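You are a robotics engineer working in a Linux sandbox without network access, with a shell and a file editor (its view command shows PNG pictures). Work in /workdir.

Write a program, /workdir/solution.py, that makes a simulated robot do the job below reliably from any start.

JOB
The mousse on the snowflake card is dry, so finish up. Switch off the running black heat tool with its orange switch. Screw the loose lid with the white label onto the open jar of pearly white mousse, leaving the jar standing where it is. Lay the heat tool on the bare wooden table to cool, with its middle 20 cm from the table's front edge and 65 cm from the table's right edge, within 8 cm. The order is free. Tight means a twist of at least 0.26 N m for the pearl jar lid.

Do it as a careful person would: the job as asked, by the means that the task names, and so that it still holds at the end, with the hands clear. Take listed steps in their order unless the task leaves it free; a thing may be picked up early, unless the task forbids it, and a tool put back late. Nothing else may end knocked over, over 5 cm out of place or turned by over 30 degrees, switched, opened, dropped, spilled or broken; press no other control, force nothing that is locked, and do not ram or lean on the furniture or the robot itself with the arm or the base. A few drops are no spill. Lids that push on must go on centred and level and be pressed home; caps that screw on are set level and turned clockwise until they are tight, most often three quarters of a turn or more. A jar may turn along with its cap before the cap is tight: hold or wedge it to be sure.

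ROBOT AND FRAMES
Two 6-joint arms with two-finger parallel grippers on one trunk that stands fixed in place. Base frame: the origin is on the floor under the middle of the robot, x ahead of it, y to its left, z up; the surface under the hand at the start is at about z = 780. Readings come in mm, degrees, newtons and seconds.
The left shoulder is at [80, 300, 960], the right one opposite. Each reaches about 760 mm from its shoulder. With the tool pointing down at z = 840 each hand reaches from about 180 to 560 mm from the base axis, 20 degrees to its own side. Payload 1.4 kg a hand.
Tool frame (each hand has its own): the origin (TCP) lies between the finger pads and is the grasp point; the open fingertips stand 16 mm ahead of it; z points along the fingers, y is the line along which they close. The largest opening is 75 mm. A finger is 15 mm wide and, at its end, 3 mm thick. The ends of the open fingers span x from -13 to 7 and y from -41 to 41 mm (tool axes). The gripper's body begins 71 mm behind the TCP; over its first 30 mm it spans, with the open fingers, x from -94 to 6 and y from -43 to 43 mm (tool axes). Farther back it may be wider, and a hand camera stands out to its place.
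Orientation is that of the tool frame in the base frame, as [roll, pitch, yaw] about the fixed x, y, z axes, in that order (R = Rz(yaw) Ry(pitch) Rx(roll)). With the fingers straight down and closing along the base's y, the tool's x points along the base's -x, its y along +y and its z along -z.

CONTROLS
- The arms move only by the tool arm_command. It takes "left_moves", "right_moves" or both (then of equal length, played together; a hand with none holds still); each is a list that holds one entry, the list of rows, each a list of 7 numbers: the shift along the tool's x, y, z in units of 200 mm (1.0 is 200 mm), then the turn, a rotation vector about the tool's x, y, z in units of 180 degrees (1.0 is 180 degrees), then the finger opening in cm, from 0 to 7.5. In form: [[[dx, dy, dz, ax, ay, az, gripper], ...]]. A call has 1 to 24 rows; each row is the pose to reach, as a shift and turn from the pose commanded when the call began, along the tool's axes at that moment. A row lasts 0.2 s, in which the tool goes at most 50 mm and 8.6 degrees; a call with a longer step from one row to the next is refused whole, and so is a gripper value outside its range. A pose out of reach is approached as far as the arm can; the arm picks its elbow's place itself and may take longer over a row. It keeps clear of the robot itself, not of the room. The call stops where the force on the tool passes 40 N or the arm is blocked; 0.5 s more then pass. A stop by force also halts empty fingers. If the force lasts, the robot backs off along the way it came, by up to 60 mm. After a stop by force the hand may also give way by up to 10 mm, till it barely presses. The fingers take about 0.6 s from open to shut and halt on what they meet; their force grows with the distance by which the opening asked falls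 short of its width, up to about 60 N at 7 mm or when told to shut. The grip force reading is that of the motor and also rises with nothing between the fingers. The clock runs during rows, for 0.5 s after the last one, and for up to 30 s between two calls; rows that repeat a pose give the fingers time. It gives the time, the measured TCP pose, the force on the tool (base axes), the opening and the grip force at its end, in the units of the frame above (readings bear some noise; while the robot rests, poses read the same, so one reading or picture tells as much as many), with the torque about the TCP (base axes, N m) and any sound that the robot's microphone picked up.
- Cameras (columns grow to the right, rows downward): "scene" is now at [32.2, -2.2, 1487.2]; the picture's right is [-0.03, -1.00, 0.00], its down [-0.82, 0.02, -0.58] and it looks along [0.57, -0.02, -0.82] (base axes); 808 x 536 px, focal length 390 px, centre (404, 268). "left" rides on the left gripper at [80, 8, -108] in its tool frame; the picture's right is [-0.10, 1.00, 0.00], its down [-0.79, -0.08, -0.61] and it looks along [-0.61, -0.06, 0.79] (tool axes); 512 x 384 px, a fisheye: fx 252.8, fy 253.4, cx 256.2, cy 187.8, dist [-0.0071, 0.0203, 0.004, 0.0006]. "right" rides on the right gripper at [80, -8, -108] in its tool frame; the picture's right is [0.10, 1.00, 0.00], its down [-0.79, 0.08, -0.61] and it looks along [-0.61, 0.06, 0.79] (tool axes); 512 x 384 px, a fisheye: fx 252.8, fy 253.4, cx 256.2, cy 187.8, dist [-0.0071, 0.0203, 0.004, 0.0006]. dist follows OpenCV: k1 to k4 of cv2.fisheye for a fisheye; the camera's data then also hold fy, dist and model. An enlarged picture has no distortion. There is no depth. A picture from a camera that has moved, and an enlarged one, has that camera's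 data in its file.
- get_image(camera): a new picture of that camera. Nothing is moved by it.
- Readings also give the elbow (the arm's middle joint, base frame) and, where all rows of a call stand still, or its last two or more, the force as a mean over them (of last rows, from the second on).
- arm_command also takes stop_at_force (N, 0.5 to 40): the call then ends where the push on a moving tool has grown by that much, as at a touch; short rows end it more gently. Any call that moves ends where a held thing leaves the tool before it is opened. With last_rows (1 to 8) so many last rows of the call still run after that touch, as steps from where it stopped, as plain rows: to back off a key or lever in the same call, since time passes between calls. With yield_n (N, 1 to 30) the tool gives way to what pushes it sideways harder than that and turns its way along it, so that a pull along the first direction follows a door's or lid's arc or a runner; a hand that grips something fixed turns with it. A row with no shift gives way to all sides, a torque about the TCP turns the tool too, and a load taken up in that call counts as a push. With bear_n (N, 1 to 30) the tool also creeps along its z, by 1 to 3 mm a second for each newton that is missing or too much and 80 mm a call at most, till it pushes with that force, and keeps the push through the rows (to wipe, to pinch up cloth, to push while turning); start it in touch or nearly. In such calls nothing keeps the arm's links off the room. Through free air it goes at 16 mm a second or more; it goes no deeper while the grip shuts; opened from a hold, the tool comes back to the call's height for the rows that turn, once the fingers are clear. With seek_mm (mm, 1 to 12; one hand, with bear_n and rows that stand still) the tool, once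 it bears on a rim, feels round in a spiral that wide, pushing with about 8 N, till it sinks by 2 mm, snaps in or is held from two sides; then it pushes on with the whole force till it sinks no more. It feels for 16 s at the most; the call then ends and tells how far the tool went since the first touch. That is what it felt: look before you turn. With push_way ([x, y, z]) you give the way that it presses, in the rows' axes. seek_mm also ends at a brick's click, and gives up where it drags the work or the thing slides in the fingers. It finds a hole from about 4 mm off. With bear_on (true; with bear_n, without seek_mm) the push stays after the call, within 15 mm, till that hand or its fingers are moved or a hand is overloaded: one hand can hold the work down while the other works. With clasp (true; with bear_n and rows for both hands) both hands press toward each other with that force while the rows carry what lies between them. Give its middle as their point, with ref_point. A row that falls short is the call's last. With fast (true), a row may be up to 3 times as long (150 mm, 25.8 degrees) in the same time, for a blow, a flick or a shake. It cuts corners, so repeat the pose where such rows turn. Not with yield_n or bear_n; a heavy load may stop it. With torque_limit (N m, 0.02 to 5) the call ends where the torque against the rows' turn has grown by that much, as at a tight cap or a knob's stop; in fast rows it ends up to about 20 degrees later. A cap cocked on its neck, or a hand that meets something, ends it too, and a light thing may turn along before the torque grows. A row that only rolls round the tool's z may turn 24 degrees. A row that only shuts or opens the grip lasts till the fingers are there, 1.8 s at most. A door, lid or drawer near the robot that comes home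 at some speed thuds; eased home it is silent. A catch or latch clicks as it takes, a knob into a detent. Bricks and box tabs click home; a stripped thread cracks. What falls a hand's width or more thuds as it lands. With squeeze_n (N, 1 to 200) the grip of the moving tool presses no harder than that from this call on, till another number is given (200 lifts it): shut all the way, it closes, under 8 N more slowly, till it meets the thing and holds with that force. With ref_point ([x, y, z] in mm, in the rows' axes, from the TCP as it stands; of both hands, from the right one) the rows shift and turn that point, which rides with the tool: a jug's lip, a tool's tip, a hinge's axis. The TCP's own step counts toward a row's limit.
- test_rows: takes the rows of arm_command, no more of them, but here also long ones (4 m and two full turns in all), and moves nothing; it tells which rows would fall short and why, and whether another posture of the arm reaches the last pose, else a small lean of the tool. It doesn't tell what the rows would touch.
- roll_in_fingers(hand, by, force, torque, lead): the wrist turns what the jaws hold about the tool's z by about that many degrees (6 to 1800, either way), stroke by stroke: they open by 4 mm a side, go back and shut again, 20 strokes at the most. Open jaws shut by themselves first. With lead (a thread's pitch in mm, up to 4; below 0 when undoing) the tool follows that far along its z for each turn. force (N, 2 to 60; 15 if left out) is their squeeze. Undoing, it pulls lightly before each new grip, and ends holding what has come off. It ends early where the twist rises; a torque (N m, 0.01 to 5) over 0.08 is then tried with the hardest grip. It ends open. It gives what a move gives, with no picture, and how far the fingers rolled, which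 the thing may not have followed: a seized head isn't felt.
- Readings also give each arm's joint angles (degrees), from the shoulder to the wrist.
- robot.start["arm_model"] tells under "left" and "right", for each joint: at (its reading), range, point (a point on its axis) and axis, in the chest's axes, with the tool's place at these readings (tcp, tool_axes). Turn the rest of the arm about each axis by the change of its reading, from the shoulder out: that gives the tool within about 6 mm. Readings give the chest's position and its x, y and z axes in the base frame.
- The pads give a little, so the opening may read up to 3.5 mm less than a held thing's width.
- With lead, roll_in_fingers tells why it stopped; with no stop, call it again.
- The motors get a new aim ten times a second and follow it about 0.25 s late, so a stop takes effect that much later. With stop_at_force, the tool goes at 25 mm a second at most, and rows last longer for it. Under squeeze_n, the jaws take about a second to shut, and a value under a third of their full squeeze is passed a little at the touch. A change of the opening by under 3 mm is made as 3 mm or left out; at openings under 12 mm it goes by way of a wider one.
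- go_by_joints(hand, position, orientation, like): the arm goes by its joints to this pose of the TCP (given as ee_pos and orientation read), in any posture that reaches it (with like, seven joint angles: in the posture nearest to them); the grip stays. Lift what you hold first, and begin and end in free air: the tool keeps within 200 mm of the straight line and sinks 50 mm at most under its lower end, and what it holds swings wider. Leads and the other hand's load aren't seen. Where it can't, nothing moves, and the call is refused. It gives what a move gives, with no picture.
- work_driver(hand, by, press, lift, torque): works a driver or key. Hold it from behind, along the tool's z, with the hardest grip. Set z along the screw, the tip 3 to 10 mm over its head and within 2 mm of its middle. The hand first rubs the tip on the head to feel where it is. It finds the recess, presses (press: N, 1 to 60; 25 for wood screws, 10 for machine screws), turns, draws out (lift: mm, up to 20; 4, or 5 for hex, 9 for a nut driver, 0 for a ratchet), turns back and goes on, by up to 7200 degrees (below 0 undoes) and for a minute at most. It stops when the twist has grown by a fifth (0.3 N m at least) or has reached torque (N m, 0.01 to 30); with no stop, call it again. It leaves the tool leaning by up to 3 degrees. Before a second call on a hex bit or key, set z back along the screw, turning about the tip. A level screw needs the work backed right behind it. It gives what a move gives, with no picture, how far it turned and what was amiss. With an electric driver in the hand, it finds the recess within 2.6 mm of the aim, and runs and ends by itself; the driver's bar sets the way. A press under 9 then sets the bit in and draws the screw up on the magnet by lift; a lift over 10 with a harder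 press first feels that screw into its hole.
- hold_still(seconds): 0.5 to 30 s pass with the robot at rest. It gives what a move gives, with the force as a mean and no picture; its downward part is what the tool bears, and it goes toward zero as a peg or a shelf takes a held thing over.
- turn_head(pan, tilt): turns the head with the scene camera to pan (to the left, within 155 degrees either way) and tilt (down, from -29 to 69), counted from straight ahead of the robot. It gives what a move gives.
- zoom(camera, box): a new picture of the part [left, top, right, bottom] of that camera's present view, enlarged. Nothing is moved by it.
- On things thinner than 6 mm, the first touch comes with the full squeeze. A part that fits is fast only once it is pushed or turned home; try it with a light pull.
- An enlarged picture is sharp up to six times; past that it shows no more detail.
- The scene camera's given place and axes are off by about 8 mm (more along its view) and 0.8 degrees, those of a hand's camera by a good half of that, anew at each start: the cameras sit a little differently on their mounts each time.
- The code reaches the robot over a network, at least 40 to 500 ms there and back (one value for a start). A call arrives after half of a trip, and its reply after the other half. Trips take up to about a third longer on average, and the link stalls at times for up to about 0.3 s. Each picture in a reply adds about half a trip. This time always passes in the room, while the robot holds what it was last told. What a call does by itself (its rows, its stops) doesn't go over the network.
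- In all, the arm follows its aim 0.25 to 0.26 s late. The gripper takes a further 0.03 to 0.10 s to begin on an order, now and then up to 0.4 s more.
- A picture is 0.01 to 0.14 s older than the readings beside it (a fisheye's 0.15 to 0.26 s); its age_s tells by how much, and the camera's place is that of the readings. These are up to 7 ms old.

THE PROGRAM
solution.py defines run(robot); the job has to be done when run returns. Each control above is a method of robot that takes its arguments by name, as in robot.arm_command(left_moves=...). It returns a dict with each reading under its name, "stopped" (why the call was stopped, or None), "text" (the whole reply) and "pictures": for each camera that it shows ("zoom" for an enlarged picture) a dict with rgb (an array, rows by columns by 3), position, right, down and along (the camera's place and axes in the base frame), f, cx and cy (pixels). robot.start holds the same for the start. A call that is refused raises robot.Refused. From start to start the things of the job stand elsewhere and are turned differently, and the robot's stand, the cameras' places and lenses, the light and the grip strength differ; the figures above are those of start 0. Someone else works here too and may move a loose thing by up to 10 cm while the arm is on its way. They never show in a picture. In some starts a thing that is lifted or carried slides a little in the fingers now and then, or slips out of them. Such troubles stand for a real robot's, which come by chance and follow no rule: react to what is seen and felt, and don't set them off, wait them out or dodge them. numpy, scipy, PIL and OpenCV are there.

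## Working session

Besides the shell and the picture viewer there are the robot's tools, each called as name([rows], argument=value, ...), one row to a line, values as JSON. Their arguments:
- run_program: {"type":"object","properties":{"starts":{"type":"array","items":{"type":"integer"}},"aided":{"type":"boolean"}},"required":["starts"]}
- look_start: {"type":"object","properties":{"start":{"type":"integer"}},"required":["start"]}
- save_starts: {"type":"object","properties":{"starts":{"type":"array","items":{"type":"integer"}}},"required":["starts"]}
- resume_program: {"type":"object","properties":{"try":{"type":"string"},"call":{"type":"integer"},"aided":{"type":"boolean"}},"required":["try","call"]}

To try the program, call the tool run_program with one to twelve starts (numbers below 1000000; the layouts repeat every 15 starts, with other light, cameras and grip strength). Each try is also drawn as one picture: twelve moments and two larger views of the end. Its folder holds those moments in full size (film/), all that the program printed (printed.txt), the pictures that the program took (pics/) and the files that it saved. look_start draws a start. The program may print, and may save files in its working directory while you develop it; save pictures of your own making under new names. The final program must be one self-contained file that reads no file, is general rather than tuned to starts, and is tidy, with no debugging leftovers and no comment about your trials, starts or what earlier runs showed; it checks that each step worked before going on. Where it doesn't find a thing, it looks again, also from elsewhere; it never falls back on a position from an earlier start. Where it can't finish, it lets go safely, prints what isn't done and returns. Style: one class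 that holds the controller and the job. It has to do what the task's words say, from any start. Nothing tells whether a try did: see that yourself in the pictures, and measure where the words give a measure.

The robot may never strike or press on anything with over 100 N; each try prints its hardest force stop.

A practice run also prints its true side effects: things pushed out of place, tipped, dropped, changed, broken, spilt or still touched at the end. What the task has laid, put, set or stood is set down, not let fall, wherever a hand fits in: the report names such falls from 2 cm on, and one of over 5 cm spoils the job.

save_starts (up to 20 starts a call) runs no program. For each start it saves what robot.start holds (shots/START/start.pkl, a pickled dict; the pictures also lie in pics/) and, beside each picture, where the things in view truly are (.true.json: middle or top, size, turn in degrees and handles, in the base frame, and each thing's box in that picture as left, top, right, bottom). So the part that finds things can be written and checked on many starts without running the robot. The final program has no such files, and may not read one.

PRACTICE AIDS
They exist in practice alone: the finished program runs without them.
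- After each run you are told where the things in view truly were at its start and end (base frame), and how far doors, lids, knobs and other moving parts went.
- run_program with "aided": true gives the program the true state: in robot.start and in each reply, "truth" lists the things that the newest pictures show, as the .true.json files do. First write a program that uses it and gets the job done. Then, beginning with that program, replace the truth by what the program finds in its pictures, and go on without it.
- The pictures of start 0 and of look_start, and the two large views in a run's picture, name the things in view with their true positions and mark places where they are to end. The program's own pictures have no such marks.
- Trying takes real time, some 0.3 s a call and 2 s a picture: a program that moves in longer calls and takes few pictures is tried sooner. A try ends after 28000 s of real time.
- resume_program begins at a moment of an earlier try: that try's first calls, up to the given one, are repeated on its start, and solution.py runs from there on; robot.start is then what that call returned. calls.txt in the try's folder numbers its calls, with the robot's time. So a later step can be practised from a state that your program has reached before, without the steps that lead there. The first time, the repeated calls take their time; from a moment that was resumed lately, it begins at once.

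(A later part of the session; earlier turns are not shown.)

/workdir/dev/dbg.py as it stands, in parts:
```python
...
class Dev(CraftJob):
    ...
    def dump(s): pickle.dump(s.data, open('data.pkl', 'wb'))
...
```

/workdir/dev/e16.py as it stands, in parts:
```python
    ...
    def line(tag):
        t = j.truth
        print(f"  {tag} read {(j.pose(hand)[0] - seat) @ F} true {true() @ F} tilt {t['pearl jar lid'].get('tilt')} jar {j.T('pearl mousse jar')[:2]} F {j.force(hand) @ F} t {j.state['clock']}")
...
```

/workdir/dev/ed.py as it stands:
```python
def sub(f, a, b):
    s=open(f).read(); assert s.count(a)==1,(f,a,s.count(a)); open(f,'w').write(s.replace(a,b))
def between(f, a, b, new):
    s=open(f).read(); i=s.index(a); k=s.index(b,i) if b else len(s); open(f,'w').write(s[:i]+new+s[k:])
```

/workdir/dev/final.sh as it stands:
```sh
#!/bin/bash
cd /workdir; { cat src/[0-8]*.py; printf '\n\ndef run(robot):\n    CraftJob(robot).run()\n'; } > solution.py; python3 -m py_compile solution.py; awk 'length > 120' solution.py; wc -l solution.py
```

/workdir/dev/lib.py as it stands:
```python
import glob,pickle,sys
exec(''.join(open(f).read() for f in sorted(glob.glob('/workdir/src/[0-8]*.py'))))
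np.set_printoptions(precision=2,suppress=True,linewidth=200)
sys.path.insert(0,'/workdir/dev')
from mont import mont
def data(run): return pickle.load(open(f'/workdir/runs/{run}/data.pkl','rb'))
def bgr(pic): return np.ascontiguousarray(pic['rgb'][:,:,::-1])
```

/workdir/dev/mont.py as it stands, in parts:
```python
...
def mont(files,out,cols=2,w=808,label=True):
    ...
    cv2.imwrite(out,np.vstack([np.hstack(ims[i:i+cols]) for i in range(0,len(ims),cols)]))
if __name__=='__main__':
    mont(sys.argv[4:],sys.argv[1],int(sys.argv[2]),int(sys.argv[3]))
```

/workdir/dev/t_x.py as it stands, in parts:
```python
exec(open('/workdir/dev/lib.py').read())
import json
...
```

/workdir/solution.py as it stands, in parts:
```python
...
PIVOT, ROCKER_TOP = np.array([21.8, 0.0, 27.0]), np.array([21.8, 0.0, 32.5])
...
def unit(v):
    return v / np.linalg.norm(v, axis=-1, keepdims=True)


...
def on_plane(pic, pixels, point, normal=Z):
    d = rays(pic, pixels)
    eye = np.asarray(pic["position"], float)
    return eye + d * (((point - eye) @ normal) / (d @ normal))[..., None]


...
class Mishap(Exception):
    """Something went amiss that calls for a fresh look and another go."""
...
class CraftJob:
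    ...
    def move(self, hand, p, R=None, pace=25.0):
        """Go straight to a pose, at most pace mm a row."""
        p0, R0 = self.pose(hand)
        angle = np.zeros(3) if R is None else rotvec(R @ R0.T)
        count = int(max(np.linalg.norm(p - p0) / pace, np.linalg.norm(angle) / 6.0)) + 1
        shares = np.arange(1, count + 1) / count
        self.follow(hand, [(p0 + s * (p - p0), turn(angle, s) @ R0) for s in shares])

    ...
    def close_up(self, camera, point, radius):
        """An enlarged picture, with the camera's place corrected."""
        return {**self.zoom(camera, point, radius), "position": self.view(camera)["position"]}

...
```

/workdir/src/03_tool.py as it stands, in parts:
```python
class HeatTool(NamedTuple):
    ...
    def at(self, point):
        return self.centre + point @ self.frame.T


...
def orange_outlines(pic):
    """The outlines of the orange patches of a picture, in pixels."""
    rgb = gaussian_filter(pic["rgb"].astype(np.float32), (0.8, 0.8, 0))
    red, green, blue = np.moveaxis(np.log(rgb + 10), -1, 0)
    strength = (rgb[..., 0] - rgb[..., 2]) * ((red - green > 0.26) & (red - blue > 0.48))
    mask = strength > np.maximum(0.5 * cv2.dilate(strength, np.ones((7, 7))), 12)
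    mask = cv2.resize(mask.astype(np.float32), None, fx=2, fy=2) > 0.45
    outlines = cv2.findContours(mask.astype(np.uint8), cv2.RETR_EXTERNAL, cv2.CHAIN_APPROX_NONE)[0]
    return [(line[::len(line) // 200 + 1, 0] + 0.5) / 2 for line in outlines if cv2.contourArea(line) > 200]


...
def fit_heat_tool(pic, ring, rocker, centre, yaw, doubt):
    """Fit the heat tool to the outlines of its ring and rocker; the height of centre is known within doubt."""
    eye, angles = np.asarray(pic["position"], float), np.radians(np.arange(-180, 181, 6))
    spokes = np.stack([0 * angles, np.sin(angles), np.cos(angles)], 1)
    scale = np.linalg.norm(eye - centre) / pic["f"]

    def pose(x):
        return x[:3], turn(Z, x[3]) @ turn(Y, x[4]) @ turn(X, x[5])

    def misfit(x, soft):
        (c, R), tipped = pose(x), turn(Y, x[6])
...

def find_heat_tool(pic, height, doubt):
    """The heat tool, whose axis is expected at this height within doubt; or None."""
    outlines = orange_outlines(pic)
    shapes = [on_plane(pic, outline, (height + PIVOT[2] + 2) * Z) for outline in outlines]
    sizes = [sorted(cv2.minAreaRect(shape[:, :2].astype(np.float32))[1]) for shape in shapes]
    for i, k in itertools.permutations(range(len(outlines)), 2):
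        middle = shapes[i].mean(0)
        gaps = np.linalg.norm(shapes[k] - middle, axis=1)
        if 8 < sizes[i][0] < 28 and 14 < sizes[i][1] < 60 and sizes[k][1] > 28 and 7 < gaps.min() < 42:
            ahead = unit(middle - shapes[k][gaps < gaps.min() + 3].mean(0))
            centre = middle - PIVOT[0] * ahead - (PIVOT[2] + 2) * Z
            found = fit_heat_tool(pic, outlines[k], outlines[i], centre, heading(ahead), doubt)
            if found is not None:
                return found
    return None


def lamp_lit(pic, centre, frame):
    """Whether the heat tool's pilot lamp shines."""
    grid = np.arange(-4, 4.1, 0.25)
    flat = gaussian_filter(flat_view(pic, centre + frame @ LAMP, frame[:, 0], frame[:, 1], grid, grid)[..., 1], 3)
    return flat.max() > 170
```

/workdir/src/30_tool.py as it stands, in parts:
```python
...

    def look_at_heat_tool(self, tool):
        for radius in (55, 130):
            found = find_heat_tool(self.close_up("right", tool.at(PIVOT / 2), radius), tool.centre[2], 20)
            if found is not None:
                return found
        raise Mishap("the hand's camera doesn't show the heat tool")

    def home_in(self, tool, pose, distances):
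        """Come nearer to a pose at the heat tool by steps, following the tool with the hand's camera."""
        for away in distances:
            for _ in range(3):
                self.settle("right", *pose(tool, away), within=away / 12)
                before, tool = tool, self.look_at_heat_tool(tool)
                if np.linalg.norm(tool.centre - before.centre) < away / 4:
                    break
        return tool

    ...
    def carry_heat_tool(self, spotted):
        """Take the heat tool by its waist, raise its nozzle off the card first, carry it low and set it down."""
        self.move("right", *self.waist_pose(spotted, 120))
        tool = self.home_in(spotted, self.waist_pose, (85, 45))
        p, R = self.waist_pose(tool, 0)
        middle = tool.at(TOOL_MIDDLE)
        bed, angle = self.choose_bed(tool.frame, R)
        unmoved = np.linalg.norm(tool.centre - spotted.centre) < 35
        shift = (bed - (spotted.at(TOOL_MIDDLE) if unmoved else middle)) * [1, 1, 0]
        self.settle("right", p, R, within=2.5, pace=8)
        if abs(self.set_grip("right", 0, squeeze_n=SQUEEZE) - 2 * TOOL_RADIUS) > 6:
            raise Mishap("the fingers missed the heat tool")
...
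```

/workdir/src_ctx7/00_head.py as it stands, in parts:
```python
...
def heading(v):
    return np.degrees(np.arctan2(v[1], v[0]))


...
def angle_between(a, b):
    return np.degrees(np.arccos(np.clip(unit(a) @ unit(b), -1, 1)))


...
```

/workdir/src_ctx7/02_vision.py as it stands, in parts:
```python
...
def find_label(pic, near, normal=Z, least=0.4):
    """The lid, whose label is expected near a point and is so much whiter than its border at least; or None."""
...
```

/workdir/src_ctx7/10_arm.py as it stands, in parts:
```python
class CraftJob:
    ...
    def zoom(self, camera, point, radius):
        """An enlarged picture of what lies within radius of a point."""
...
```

View /workdir/runs/056_start700002/film.png

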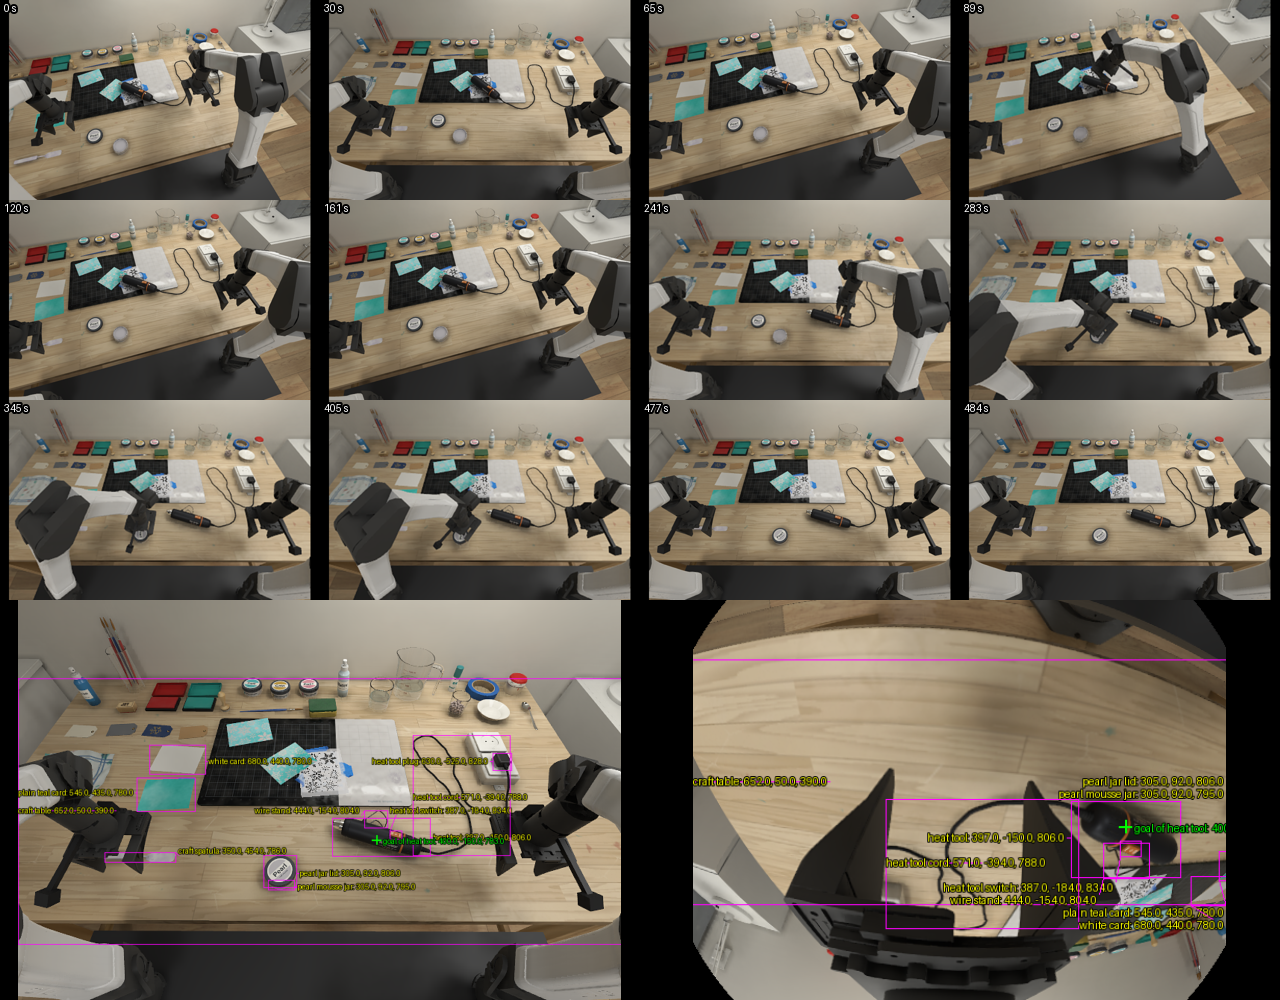

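```bash
cd /workdir && cat dev/mont.py; cat > dev/c9a.py <<'E'
exec(open('/workdir/dev/lib.py').read())
import json,os
def load(run,n,kind='zoom'):
    f=f'/workdir/runs/{run}/pics/{n:03d}_{kind}'
    d=json.load(open(f+'.json')); d={k:(np.array(v) if isinstance(v,list) else v) for k,v in d.items()}
    d['rgb']=np.ascontiguousarray(cv2.imread(f+'.png')[:,:,::-1]); return d
if __name__=='__main__':
    ims=[]
    for n in (16,18,19,32,34,59,61,62,75,77,78,91,93,94,105,111,112,123,125,127):
        p=load('056_start700002',n)
        t=find_heat_tool(p,813,20)
        im=bgr(p).copy()
        for o in orange_outlines(p):
            for q in o: cv2.circle(im,(int(q[0]),int(q[1])),1,(0,255,0),-1)
        im=cv2.resize(im,(300,300))
        cv2.putText(im,f'{n} {"ok" if t else "NONE"}',(5,20),0,0.7,(0,255,255),2)
        print(n,p['rgb'].shape,p['position'],None if t is None else (t.centre,heading(t.frame[:,0]).round(),round(t.rocker_angle,1)))
        ims.append(im)
    cv2.imwrite('/workdir/dev/c9a.png',np.vstack([np.hstack(ims[i:i+5]) for i in range(0,20,5)]))
E
python3 dev/c9a.py
```

```text
import sys,cv2,numpy as np
def mont(files,out,cols=2,w=808,label=True):
    ims=[]
    for f in files:
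        im=cv2.imread(f) if isinstance(f,str) else f
        h=int(im.shape[0]*w/im.shape[1]); im=cv2.resize(im,(w,h),interpolation=cv2.INTER_CUBIC if w>im.shape[1] else cv2.INTER_AREA)
        if label and isinstance(f,str): cv2.putText(im,'/'.join(f.split('/')[-3:]).replace('/pics',''),(4,14),0,0.45,(0,255,255),1)
        ims.append(im)
    H=max(i.shape[0] for i in ims)
    ims=[np.vstack([i,np.zeros((H-i.shape[0],w,3),np.uint8)]) for i in ims]
    while len(ims)%cols: ims.append(ims[0]*0)
    cv2.imwrite(out,np.vstack([np.hstack(ims[i:i+cols]) for i in range(0,len(ims),cols)]))
if __name__=='__main__':
    mont(sys.argv[4:],sys.argv[1],int(sys.argv[2]),int(sys.argv[3]))
16 (512, 512, 3) [ 468.  -165.2  942. ] (array([548.13, -69.79, 814.12]), np.float64(45.0), np.float64(11.8))
18 (512, 512, 3) [ 471.9 -158.7  892.7] None
19 (512, 512, 3) [ 471.8 -158.6  892.6] None
32 (512, 512, 3) [ 470.2 -165.9  938. ] (array([548.84, -69.19, 813.86]), np.float64(45.0), np.float64(13.2))
34 (512, 512, 3) [ 472.4 -157.1  896.2] (array([550.08, -69.18, 813.55]), np.float64(46.0), np.float64(8.7))
59 (512, 512, 3) [ 455.  -195.5  939.5] (array([521.64, -91.47, 814.91]), np.float64(52.0), np.float64(11.8))
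61 (512, 512, 3) [ 455.6 -190.2  894.6] None
62 (512, 512, 3) [ 455.6 -190.2  894.5] None
75 (512, 512, 3) [ 454.7 -194.4  939.7] (array([521.67, -90.97, 814.44]), np.float64(52.0), np.float64(11.8))
77 (512, 512, 3) [ 457.9 -189.   894.6] None
78 (512, 512, 3) [ 457.9 -189.   894.6] None
91 (512, 512, 3) [ 455.  -194.7  940. ] (array([521.56, -91.14, 814.68]), np.float64(52.0), np.float64(11.9))
93 (512, 512, 3) [ 456.7 -189.9  893. ] None
94 (512, 512, 3) [ 456.7 -189.9  892.9] None
105 (512, 512, 3) [ 457.5 -194.5  937.4] (array([522.02, -90.91, 814.43]), np.float64(52.0), np.float64(12.0))
111 (512, 512, 3) [ 457.1 -190.3  896.1] None
112 (512, 512, 3) [ 457.1 -190.3  896.3] None
123 (512, 512, 3) [ 456.5 -196.2  940.7] (array([521.75, -91.2 , 814.5 ]), np.float64(52.0), np.float64(12.0))
125 (512, 512, 3) [ 455.7 -189.7  895.3] None
127 (512, 512, 3) [ 455.6 -189.6  895.2] None
```

View /workdir/dev/c9a.png

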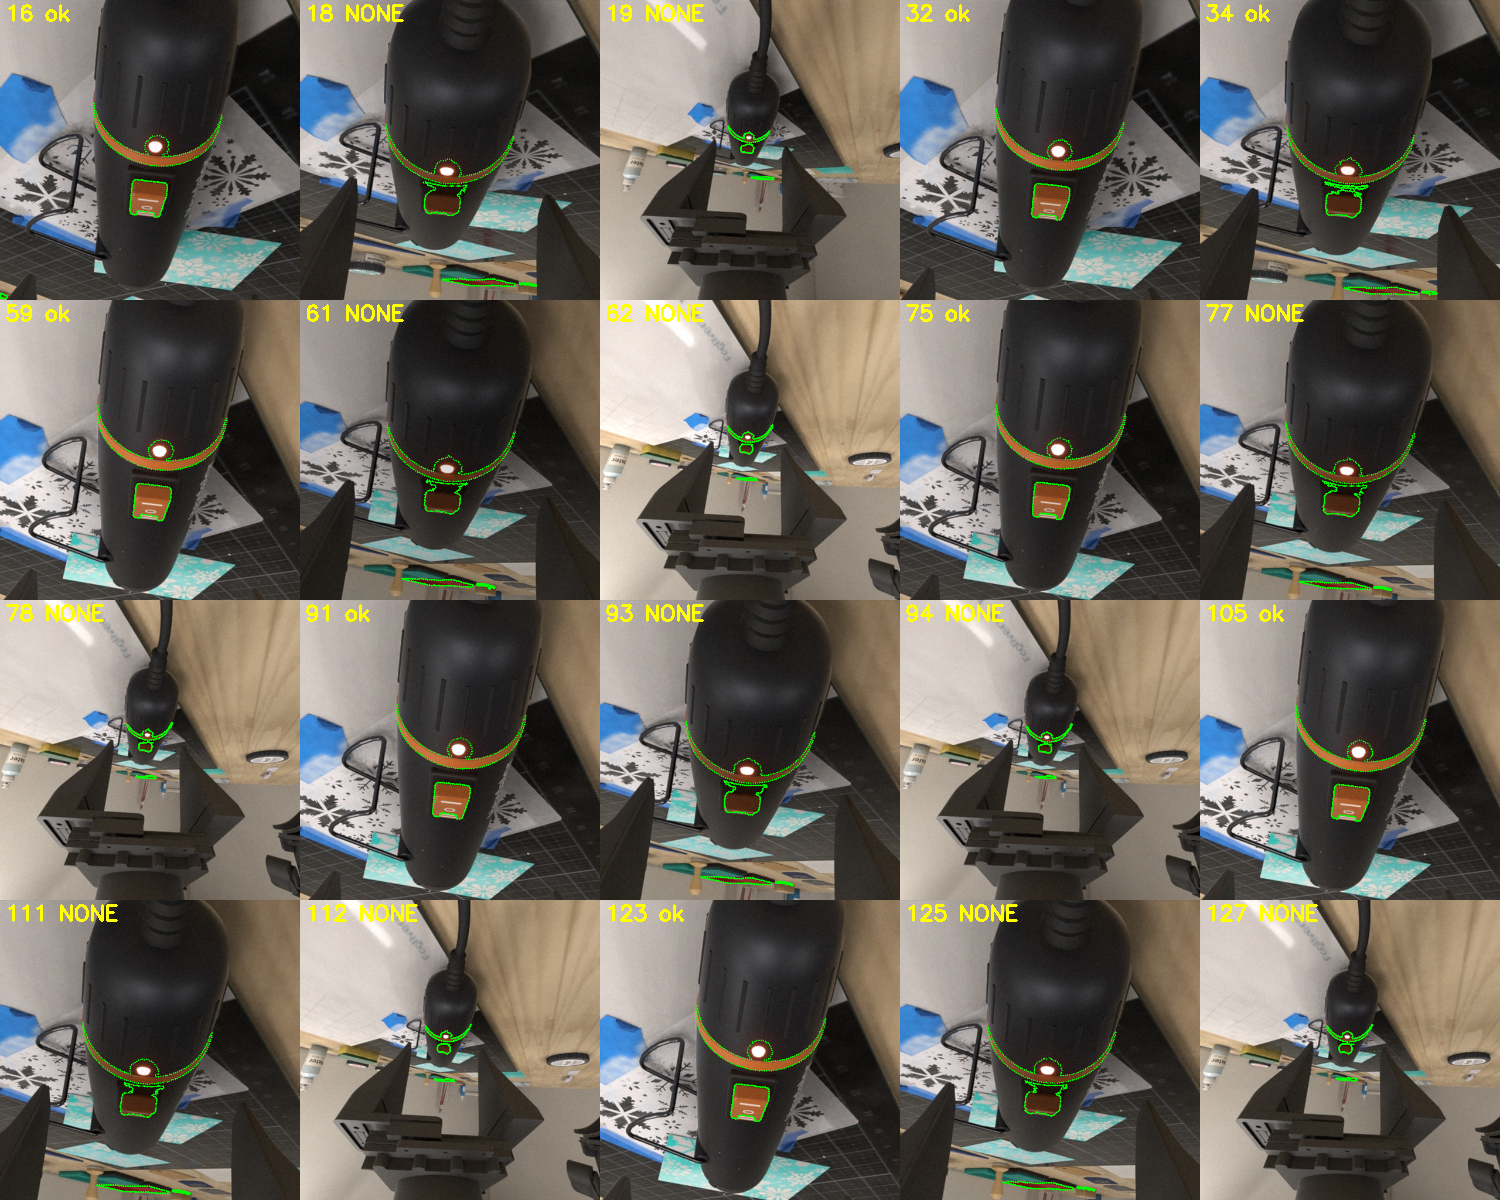

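```bash
cd /workdir && for s in 722234 733347; do ls runs/056_start$s/pics | grep -v json | tr '\n' ' ' | sed 's/.png//g'; echo; done; cat > dev/c9b.py <<'E'
exec(open('/workdir/dev/c9a.py').read().split("if __name__")[0])
ims=[]
for run in ('056_start722234','056_start733347'):
    ns=sorted(int(os.path.basename(f)[:3]) for f in glob.glob(f'/workdir/runs/{run}/pics/*zoom.png'))[2:7]
    for n in ns:
        p=load(run,n)
        t=find_heat_tool(p,813,20)
        im=bgr(p).copy()
        for o in orange_outlines(p):
            for q in o: cv2.circle(im,(int(q[0]),int(q[1])),1,(0,255,0),-1)
        im=cv2.resize(im,(300,300))
        cv2.putText(im,f'{run[9:]} {n} {"ok" if t else "NONE"}',(5,20),0,0.7,(0,255,255),2)
        ims.append(im)
cv2.imwrite('/workdir/dev/c9b.png',np.vstack([np.hstack(ims[i:i+5]) for i in range(0,10,5)]))
E
python3 dev/c9b.py
```

```text
000_left 000_right 000_scene 005_scene 007_scene 008_zoom 010_scene 012_zoom 016_zoom 018_zoom 019_zoom 025_scene 026_zoom 028_scene 032_zoom 034_zoom 039_zoom 044_zoom 046_zoom 048_zoom 051_zoom 053_zoom 066_scene 067_zoom 069_scene 070_zoom 075_zoom 077_zoom 079_zoom 094_zoom 099_scene 100_zoom 102_scene 103_zoom 105_scene 106_zoom 108_zoom 110_zoom 113_zoom 115_zoom 120_zoom 124_zoom 149_scene 150_zoom 174_zoom 190_zoom 192_zoom 196_zoom 228_zoom 243_zoom 249_zoom 253_scene 254_zoom 278_zoom 294_zoom 299_zoom 302_zoom 331_zoom 347_zoom 350_zoom 353_zoom 378_scene 379_zoom 381_scene 382_zoom 384_scene 385_zoom 387_scene 388_zoom 
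000_left 000_right 000_scene 005_scene 007_scene 008_zoom 010_scene 012_zoom 016_zoom 018_zoom 020_zoom 022_zoom 027_scene 028_zoom 030_scene 034_zoom 036_zoom 038_zoom 043_zoom 050_zoom 052_zoom 055_zoom 057_zoom 059_zoom 073_scene 074_zoom 076_scene 077_zoom 082_zoom 084_zoom 090_zoom 103_zoom 109_scene 110_zoom 112_scene 113_zoom 115_scene 116_zoom 118_zoom 120_zoom 125_zoom 129_zoom 133_zoom 137_zoom 139_zoom 164_scene 165_zoom 189_zoom 205_zoom 210_zoom 212_zoom 217_zoom 254_zoom 270_zoom 272_zoom 278_zoom 282_zoom 324_scene 325_zoom 327_scene 328_zoom 330_scene 331_zoom 333_scene 334_zoom 
```

View /workdir/dev/c9b.png

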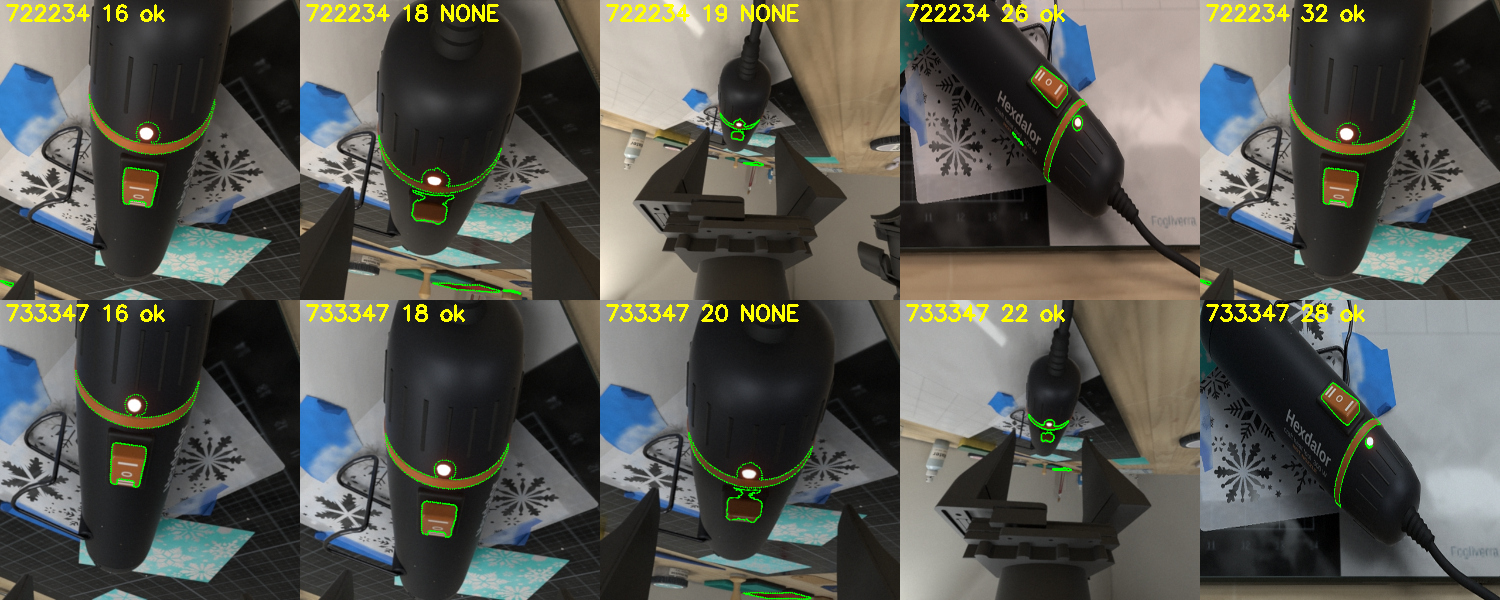

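```bash
cd /workdir && cp -r src src_ctx9 && cat > dev/c9c.py <<'E'
exec(open('/workdir/dev/c9a.py').read().split("if __name__")[0])
from multiprocessing import Pool
FLOOR=[12]
def orange_outlines(pic):
    rgb = gaussian_filter(pic["rgb"].astype(np.float32), (0.8, 0.8, 0))
    red, green, blue = np.moveaxis(np.log(rgb + 10), -1, 0)
    strength = (rgb[..., 0] - rgb[..., 2]) * ((red - green > 0.26) & (red - blue > 0.48))
    mask = strength > np.maximum(0.5 * cv2.dilate(strength, np.ones((7, 7))), FLOOR[0])
    mask = cv2.resize(mask.astype(np.float32), None, fx=2, fy=2) > 0.45
    outlines = cv2.findContours(mask.astype(np.uint8), cv2.RETR_EXTERNAL, cv2.CHAIN_APPROX_NONE)[0]
    return [(line[::len(line) // 200 + 1, 0] + 0.5) / 2 for line in outlines if cv2.contourArea(line) > 200]
def job(a):
    run,n=a
    p=load(run,n); out=[]
    for f in (12,18,24,32):
        FLOOR[0]=f
        t=find_heat_tool(p,813,20)
        out.append(None if t is None else np.r_[t.centre,heading(t.frame[:,0])])
    return run,n,p['position'],p['f'],out
jobs=[]
for d in sorted(glob.glob('/workdir/runs/05[156]_*')):
    run=os.path.basename(d)
    for f in sorted(glob.glob(d+'/pics/*zoom.json')):
        n=int(os.path.basename(f)[:3]); j=json.load(open(f))
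        if n<(140 if '700002' in run else 40) and 880<j['position'][2]<960 and j['position'][0]>380 and j['f']>400: jobs.append((run,n))
with Pool(os.cpu_count()) as P: res=P.map(job,jobs)
pickle.dump(res,open('/workdir/dev/c9c.pkl','wb'))
ref={}
for run,n,pos,f,out in res:
    if pos[2]>920 and out[0] is not None: ref[run]=out[0]
    r=ref.get(run)
    if pos[2]<=920 or any(o is None for o in out):
        print(run[4:],n,'z %.0f'%pos[2],' | '.join('   NONE        ' if o is None else ' '.join('%4.0f'%v for v in (o-r if r is not None else o)) for o in out))
print(len(res),[sum(o[4][k] is None for o in res if o[2][2]>920) for k in range(4)],[sum(o[4][k] is None for o in res if o[2][2]<=920) for k in range(4)])
E
nproc; OMP_NUM_THREADS=1 OPENBLAS_NUM_THREADS=1 python3 dev/c9c.py
```

```text
2
start12113 18 z 893    2   -3   -1    0 |    2   -4   -0    0 |    2   -3   -0    0 |    3   -3   -1    0
start150000 18 z 904   -1   -0   -1   -0 |   -1   -0   -1   -0 |   -1   -0   -1   -0 |   -1   -0   -1   -0
start210001 18 z 891    NONE         |    2    2    1    1 |    2    2    1   -0 |    3    3    1   -0
start24129 20 z 911   -2    0   -2   -1 |   -2    0   -2   -1 |   -2    0   -2   -1 |   -2    0   -2   -1
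start330017 19 z 908   -1    2   -2   -0 |   -1    2   -2   -0 |   -1    2   -2   -0 |   -1    2   -2   -0
start36145 21 z 899    1   -0   -0   -0 |    1   -0   -0   -0 |    1   -0   -0   -0 |    1    0   -0   -0
start450033 21 z 898    2   -2   -0   -0 |    2   -1   -0   -0 |    2   -1   -0   -0 |    2   -1   -0   -1
start48161 18 z 904    0    3   -2   -0 |    0    3   -2   -0 |    1    3   -2   -1 |    1    3   -2   -1
start570049 21 z 905    0   -2    0   -1 |    0   -2    0   -1 |    0   -1   -0   -1 |    0   -1   -0   -1
start690065 18 z 901    0   -0   -1   -1 |    0   -0   -1   -1 |    0   -0   -1   -1 |    1    0   -1   -1
start810081 18 z 910   -2    1   -1   -1 |   -2    1   -1   -1 |   -2    1   -1   -1 |   -1    1   -1   -1
start930097 20 z 900    2    0   -1   -1 |    2    0   -1   -1 |    2    0   -1   -1 |    1   -1   -0    0
start500010 18 z 904   -0    0   -1   -0 |   -0    0   -1   -0 |   -1   -0   -1   -0 |    0    1   -1   -0
start511111 18 z 893    2    1   -0    0 |    2    0    0    0 |    2    1   -0    0 |    3    2   -0    0
start522227 22 z 903   -1    0    0   -0 |   -1    0    0   -0 |   -1    0    0   -0 |   -1    1    0   -1
start533343 18 z 899    1   -0   -0   -0 |    1   -0   -0   -0 |    1    0   -0   -0 |    1    0   -0   -0
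start544444 19 z 907    1   -2   -0   -1 |    1   -2   -0   -1 |    1   -2   -0   -1 |    2   -1   -1   -1
start555560 18 z 903    0   -1   -1   -0 |    0   -1   -1   -0 |    0   -1   -1   -0 |    0   -1   -1   -0
start566661 19 z 909   -2   -1    0   -1 |   -2   -1    0   -1 |   -2   -1    0   -1 |   -2   -1   -0   -0
start577777 24 z 895   -1    4    0   -0 |   -1    4    0   -0 |   -1    4    0   -0 |   -0    5    0   -1
start588893 18 z 891    1   -0   -0    1 |    1   -1   -0    1 |    1   -1   -0    1 |    2   -0   -0    1
start600009 20 z 912   -3    0   -2   -1 |   -3    0   -2   -1 |   -2    0   -2   -1 |   -2    1   -2   -1
start611110 18 z 901    1   -0   -1   -1 |    1   -0   -1   -1 |    1   -0   -1   -1 |    1   -0   -1   -1
start622226 19 z 904    1   -1   -0   -1 |    1   -1   -0   -1 |    1   -1   -0   -1 |    1   -1   -0   -1
start700002 18 z 893    NONE         |   -0   -2   -1    2 |    2    1   -1    1 |    3    2   -1    1
start700002 34 z 896    1    0   -0    1 |    2    1   -1    1 |    2    1   -0    1 |    2    1   -0    1
start700002 61 z 895    NONE         |    2    2   -2    1 |    3    2   -2    1 |    3    2   -2    1
start700002 77 z 895    NONE         |    0   -2   -1    0 |    2    1   -1    0 |    3    1   -1    0
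start700002 93 z 893    NONE         |   -0   -2   -1    1 |    3    2   -1    1 |    3    2   -1    1
start700002 111 z 896    NONE         |    2   -1   -0    0 |    3   -1   -0    0 |    3    0   -1   -0
start700002 125 z 895    NONE         |    0   -1   -1    0 |    2    1   -1    1 |    2    2   -1    1
start711118 21 z 904   -2    3   -0   -0 |   -2    3   -0   -0 |   -2    3   -0   -0 |   -2    3   -0   -0
start722234 18 z 881    NONE         |    NONE         |    NONE         |    NONE        
start733347 20 z 895    NONE         |    2    1   -0   -0 |    2    2   -0   -0 |    3    3   -1   -0
start733347 38 z 894    2    1   -0   -0 |    2    1   -0   -0 |    2    2   -0   -0 |    3    2   -1   -0
start744448 18 z 904    1   -2   -1   -1 |    1   -2   -1   -1 |    1   -2   -1   -1 |    1   -2   -1   -1
start766668 19 z 897    2   -0    0   -1 |    1   -1    0   -0 |    2   -0    0   -1 |    2   -0    0   -0
start777772 19 z 898    1   -1   -1   -1 |    1   -1   -1   -1 |    1   -1   -1   -1 |    1   -1   -1   -1
start788889 20 z 911   -3    0   -1   -1 |   -3    0   -1   -1 |   -3    1   -1   -1 |   -3    0   -1   -1
start800015 18 z 904    1   -1   -2   -1 |    1   -1   -1   -1 |    1   -1   -1   -1 |    1   -0   -2   -0
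start811121 21 z 900   -1    1    1   -0 |   -1    1    1   -0 |   -0    1    1   -1 |   -0    2    1   -0
start822232 21 z 898    0    3    0    0 |    1    3    0    0 |    1    4    0   -0 |    1    4   -0   -0
92 [0, 0, 0, 0] [9, 1, 1, 1]
```

```bash
cd /workdir && cat > dev/c9d.py <<'E'
exec(open('/workdir/dev/c9a.py').read().split("if __name__")[0])
fs=[f'/workdir/runs/056_start722234/pics/{n:03d}_zoom.png' for n in (150,174,190,192,196,228,243,249,254,278,294,299)]
mont(fs,'/workdir/dev/c9d.png',4,320)
for f in fs:
    j=json.load(open(f[:-3]+'json')); print(f[-12:],j['position'],j['f'])
E
python3 dev/c9d.py; sed -n 215,245p runs/056_start722234/calls.txt | tr '\n' ';'
```

```text
150_zoom.png [32.0, -0.1, 1486.9] 2574.2
174_zoom.png [231.6, 123.3, 967.6] 635.5
190_zoom.png [210.6, 56.9, 944.2] 554.1
192_zoom.png [212.8, 57.6, 917.8] 483.9
196_zoom.png [192.2, 51.6, 918.8] 580.5
228_zoom.png [321.9, 136.0, 939.7] 549.6
243_zoom.png [207.3, 58.6, 945.4] 563.9
249_zoom.png [211.9, 59.9, 916.8] 482.1
254_zoom.png [32.0, -0.1, 1486.9] 2534.0
278_zoom.png [220.4, 132.2, 969.5] 630.3
294_zoom.png [197.9, 66.5, 944.1] 555.3
299_zoom.png [199.0, 66.2, 917.4] 486.9
215 224.1 s arm_command;216 224.2 s zoom;217 225.9 s arm_command;218 227.1 s arm_command;219 228.4 s arm_command;220 229.7 s arm_command;221 229.8 s zoom;222 231.8 s arm_command;223 235.6 s arm_command;224 236.7 s turn_head;225 236.9 s get_image;226 237.3 s zoom;227 237.7 s test_rows;228 237.8 s test_rows;229 238.0 s test_rows;230 238.2 s test_rows;231 238.4 s test_rows;232 238.5 s test_rows;233 238.7 s test_rows;234 238.9 s test_rows;235 239.1 s test_rows;236 239.3 s test_rows;237 239.4 s test_rows;238 239.6 s test_rows;239 239.8 s test_rows;240 240.0 s test_rows;241 240.2 s test_rows;242 240.4 s test_rows;243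 240.5 s test_rows;244 240.7 s test_rows;245 240.9 s test_rows;
```

View /workdir/dev/c9d.png

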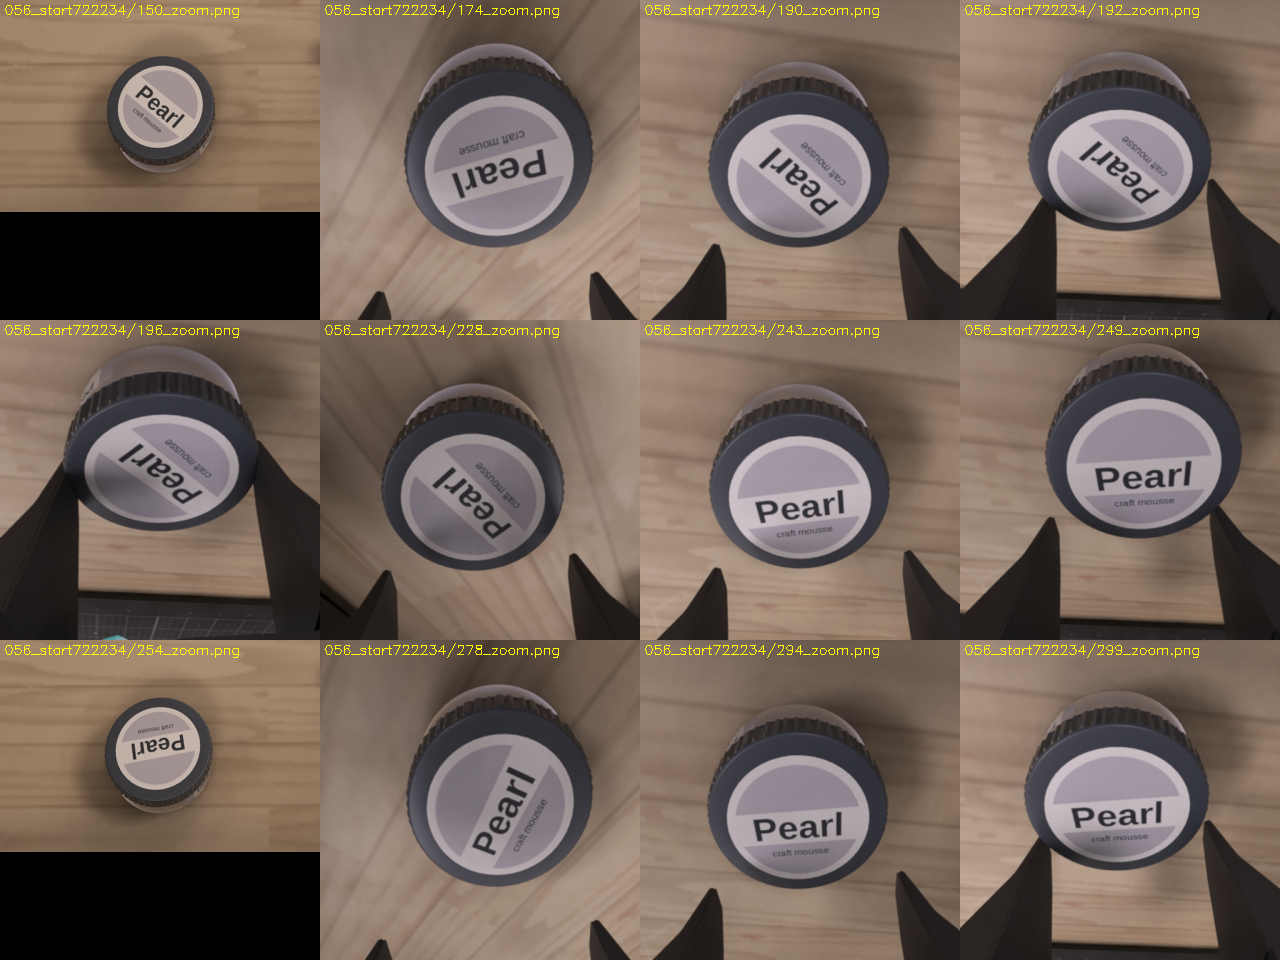

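```bash
cd /workdir && cat > dev/c9e.py <<'E'
exec(open('/workdir/dev/c9a.py').read().split("if __name__")[0])
for n in (150,174,190,192,196,228,243,249,254,278,294,299,302):
    p=load('056_start722234',n)
    l=find_label(p,np.array([277,72,813.]))
    print(n,p['position'],p['along'],p['right'],None if l is None else (l.top,l.up,round(angle_between(l.up,Z),1)))
E
python3 dev/c9e.py; ls runs/056_start722234/film; sed -n 195,226p runs/056_start722234/calls.txt | tr '\n' ';'
```

```text
150 [  32.    -0.1 1486.9] [ 0.57 -0.   -0.82] [-0. -1.  0.] (array([282.56,  63.31, 805.72]), array([0.  , 0.01, 1.  ]), np.float64(0.4))
174 [231.6 123.3 967.6] [ 0.45 -0.58 -0.68] [0.8  0.6  0.02] (array([284.92,  67.23, 819.11]), array([ 0.04, -0.01,  1.  ]), np.float64(2.4))
190 [210.6  56.9 944.2] [ 0.7   0.13 -0.7 ] [-0.15  0.99  0.03] (array([286.95,  69.27, 818.72]), array([ 0.04, -0.  ,  1.  ]), np.float64(2.5))
192 [212.8  57.6 917.8] [ 0.7   0.13 -0.7 ] [-0.15  0.99  0.02] (array([288.47,  69.25, 818.91]), array([0.04, 0.  , 1.  ]), np.float64(2.6))
196 [192.2  51.6 918.8] [ 0.7   0.13 -0.71] [-0.16  0.99  0.02] (array([286.51,  69.74, 818.51]), array([0.04, 0.  , 1.  ]), np.float64(2.5))
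228 [321.9 136.  939.7] [-0.35 -0.65 -0.67] [ 0.89 -0.45 -0.04] (array([280.8 ,  68.07, 817.97]), array([ 0.04, -0.01,  1.  ]), np.float64(2.2))
243 [207.3  58.6 945.4] [ 0.7   0.13 -0.7 ] [-0.15  0.99  0.04] (array([285.68,  71.18, 817.18]), array([ 0.04, -0.  ,  1.  ]), np.float64(2.5))
249 [211.9  59.9 916.8] [ 0.7   0.13 -0.7 ] [-0.15  0.99  0.03] (array([274.89,  77.58, 818.3 ]), array([0.04, 0.  , 1.  ]), np.float64(2.5))
254 [  32.    -0.1 1486.9] [ 0.57 -0.   -0.82] [-0. -1.  0.] (array([268.86,  72.41, 804.33]), array([0.  , 0.01, 1.  ]), np.float64(0.5))
278 [220.4 132.2 969.5] [ 0.45 -0.59 -0.67] [0.8  0.6  0.01] (array([271.32,  76.64, 817.35]), array([ 0.04, -0.01,  1.  ]), np.float64(2.4))
294 [197.9  66.5 944.1] [ 0.7   0.12 -0.7 ] [-0.14  0.99  0.03] (array([273.78,  78.65, 817.05]), array([ 0.04, -0.  ,  1.  ]), np.float64(2.5))
299 [199.   66.2 917.4] [ 0.7   0.12 -0.7 ] [-0.14  0.99  0.02] (array([273.71,  77.2 , 817.6 ]), array([0.04, 0.  , 1.  ]), np.float64(2.5))
302 [178.2  60.7 917.4] [ 0.7   0.12 -0.71] [-0.14  0.99  0.02] (array([274.01,  77.64, 816.92]), array([ 0.04, -0.  ,  1.  ]), np.float64(2.5))
00_0s.png
01_11s.png
02_36s.png
03_62s.png
04_90s.png
05_108s.png
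06_141s.png
07_172s.png
08_237s.png
09_297s.png
10_338s.png
11_341s.png
195 208.1 s test_rows;196 208.3 s test_rows;197 210.5 s arm_command;198 211.8 s arm_command;199 213.5 s arm_command;200 215.2 s arm_command;201 215.3 s zoom;202 215.7 s test_rows;203 215.8 s test_rows;204 216.0 s test_rows;205 216.2 s test_rows;206 216.4 s test_rows;207 216.6 s test_rows;208 216.7 s test_rows;209 216.9 s test_rows;210 217.1 s test_rows;211 217.3 s test_rows;212 217.4 s test_rows;213 218.5 s arm_command;214 223.0 s arm_command;215 224.1 s arm_command;216 224.2 s zoom;217 225.9 s arm_command;218 227.1 s arm_command;219 228.4 s arm_command;220 229.7 s arm_command;221 229.8 s zoom;222 231.8 s arm_command;223 235.6 s arm_command;224 236.7 s turn_head;225 236.9 s get_image;226 237.3 s zoom;
```

```bash
cd /workdir && python3 - <<'E'
exec(open('dev/ed.py').read())
f='src/03_tool.py'
sub(f,'''def orange_outlines(pic):
    """The outlines of the orange patches of a picture, in pixels."""''','''def orange_outlines(pic, least):
    """The outlines, in pixels, of a picture's orange patches that have at least this strength."""''')
sub(f,"np.ones((7, 7))), 12)","np.ones((7, 7))), least)")
between(f,"def find_heat_tool(pic, height, doubt):","def lamp_lit",'''def find_heat_tool(pic, height, doubt):
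    """The heat tool, whose axis is expected at this height within doubt; or None.

    A faint glow on the housing may join rocker and ring, so a stricter outline is tried as well.
    """
    for least in (12, 22):
        outlines = orange_outlines(pic, least)
        shapes = [on_plane(pic, outline, (height + PIVOT[2] + 2) * Z) for outline in outlines]
        sizes = [sorted(cv2.minAreaRect(shape[:, :2].astype(np.float32))[1]) for shape in shapes]
        for i, k in itertools.permutations(range(len(outlines)), 2):
            middle = shapes[i].mean(0)
            gaps = np.linalg.norm(shapes[k] - middle, axis=1)
            if 8 < sizes[i][0] < 28 and 14 < sizes[i][1] < 60 and sizes[k][1] > 28 and 7 < gaps.min() < 42:
                ahead = unit(middle - shapes[k][gaps < gaps.min() + 3].mean(0))
                centre = middle - PIVOT[0] * ahead - (PIVOT[2] + 2) * Z
                found = fit_heat_tool(pic, outlines[k], outlines[i], centre, heading(ahead), doubt)
                if found is not None:
                    return found
    return None


''')
f='src/30_tool.py'
between(f,"    def look_at_heat_tool(self, tool):","    def home_in(",'''    def look_at_heat_tool(self, tool):
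        """Find the heat tool with the hand's camera; where it doesn't show, look again from higher up."""
        for _ in range(2):
            for radius in (55, 130):
                found = find_heat_tool(self.close_up("right", tool.at(PIVOT / 2), radius), tool.centre[2], 20)
                if found is not None:
                    return found
            self.move("right", self.pose("right")[0] + 30 * Z)
        raise Mishap("the hand's camera doesn't show the heat tool")

''')
sub(f,"self.waist_pose, (85, 45))","self.waist_pose, (90, 58))")
E
grep -n "orange_outlines" src/*.py; ./dev/final.sh; diff dev/final_055.py solution.py; python3 -m pyflakes solution.py 2>/dev/null
cat > dev/c9f.py <<'E'
exec(open('/workdir/dev/c9a.py').read().split("if __name__")[0])
for run,ns in (('056_start700002',(18,61,77,93,111,125)),('056_start733347',(20,)),('051_start210001',(18,)),('056_start722234',(18,))):
    for n in ns:
        t=find_heat_tool(load(run,n),813,20); print(run,n,None if t is None else (t.centre,round(heading(t.frame[:,0])),t.running))
E
python3 dev/c9f.py
```

```text
src/03_tool.py:33:def orange_outlines(pic, least):
src/03_tool.py:87:        outlines = orange_outlines(pic, least)
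1210 solution.py
279,280c279,280
< def orange_outlines(pic):
<     """The outlines of the orange patches of a picture, in pixels."""
---
> def orange_outlines(pic, least):
>     """The outlines, in pixels, of a picture's orange patches that have at least this strength."""
284c284
<     mask = strength > np.maximum(0.5 * cv2.dilate(strength, np.ones((7, 7))), 12)
---
>     mask = strength > np.maximum(0.5 * cv2.dilate(strength, np.ones((7, 7))), least)
328,340c328,344
<     """The heat tool, whose axis is expected at this height within doubt; or None."""
<     outlines = orange_outlines(pic)
<     shapes = [on_plane(pic, outline, (height + PIVOT[2] + 2) * Z) for outline in outlines]
<     sizes = [sorted(cv2.minAreaRect(shape[:, :2].astype(np.float32))[1]) for shape in shapes]
<     for i, k in itertools.permutations(range(len(outlines)), 2):
<         middle = shapes[i].mean(0)
<         gaps = np.linalg.norm(shapes[k] - middle, axis=1)
<         if 8 < sizes[i][0] < 28 and 14 < sizes[i][1] < 60 and sizes[k][1] > 28 and 7 < gaps.min() < 42:
<             ahead = unit(middle - shapes[k][gaps < gaps.min() + 3].mean(0))
<             centre = middle - PIVOT[0] * ahead - (PIVOT[2] + 2) * Z
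<             found = fit_heat_tool(pic, outlines[k], outlines[i], centre, heading(ahead), doubt)
<             if found is not None:
<                 return found
---
>     """The heat tool, whose axis is expected at this height within doubt; or None.
> 
>     A faint glow on the housing may join rocker and ring, so a stricter outline is tried as well.
>     """
>     for least in (12, 22):
>         outlines = orange_outlines(pic, least)
>         shapes = [on_plane(pic, outline, (height + PIVOT[2] + 2) * Z) for outline in outlines]
>         sizes = [sorted(cv2.minAreaRect(shape[:, :2].astype(np.float32))[1]) for shape in shapes]
>         for i, k in itertools.permutations(range(len(outlines)), 2):
>             middle = shapes[i].mean(0)
>             gaps = np.linalg.norm(shapes[k] - middle, axis=1)
>             if 8 < sizes[i][0] < 28 and 14 < sizes[i][1] < 60 and sizes[k][1] > 28 and 7 < gaps.min() < 42:
>                 ahead = unit(middle - shapes[k][gaps < gaps.min() + 3].mean(0))
>                 centre = middle - PIVOT[0] * ahead - (PIVOT[2] + 2) * Z
>                 found = fit_heat_tool(pic, outlines[k], outlines[i], centre, heading(ahead), doubt)
>                 if found is not None:
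>                     return found
711,714c715,721
<         for radius in (55, 130):
<             found = find_heat_tool(self.close_up("right", tool.at(PIVOT / 2), radius), tool.centre[2], 20)
<             if found is not None:
<                 return found
---
>         """Find the heat tool with the hand's camera; where it doesn't show, look again from higher up."""
>         for _ in range(2):
>             for radius in (55, 130):
>                 found = find_heat_tool(self.close_up("right", tool.at(PIVOT / 2), radius), tool.centre[2], 20)
>                 if found is not None:
>                     return found
>             self.move("right", self.pose("right")[0] + 30 * Z)
784c791
<         tool = self.home_in(spotted, self.waist_pose, (85, 45))
---
>         tool = self.home_in(spotted, self.waist_pose, (90, 58))
056_start700002 18 (array([550.46, -68.55, 813.48]), 47, np.True_)
056_start700002 61 (array([524.07, -89.72, 813.38]), 53, np.True_)
056_start700002 77 (array([523.69, -90.39, 813.79]), 53, np.True_)
056_start700002 93 (array([524.13, -89.68, 813.38]), 53, np.True_)
056_start700002 111 (array([524.41, -91.65, 814.2 ]), 52, np.True_)
056_start700002 125 (array([523.26, -90.5 , 813.63]), 53, np.True_)
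056_start733347 20 (array([546.59, -76.55, 811.49]), 45, np.True_)
051_start210001 18 (array([ 549.3 , -123.85,  810.33]), 47, np.True_)
056_start722234 18 None
```

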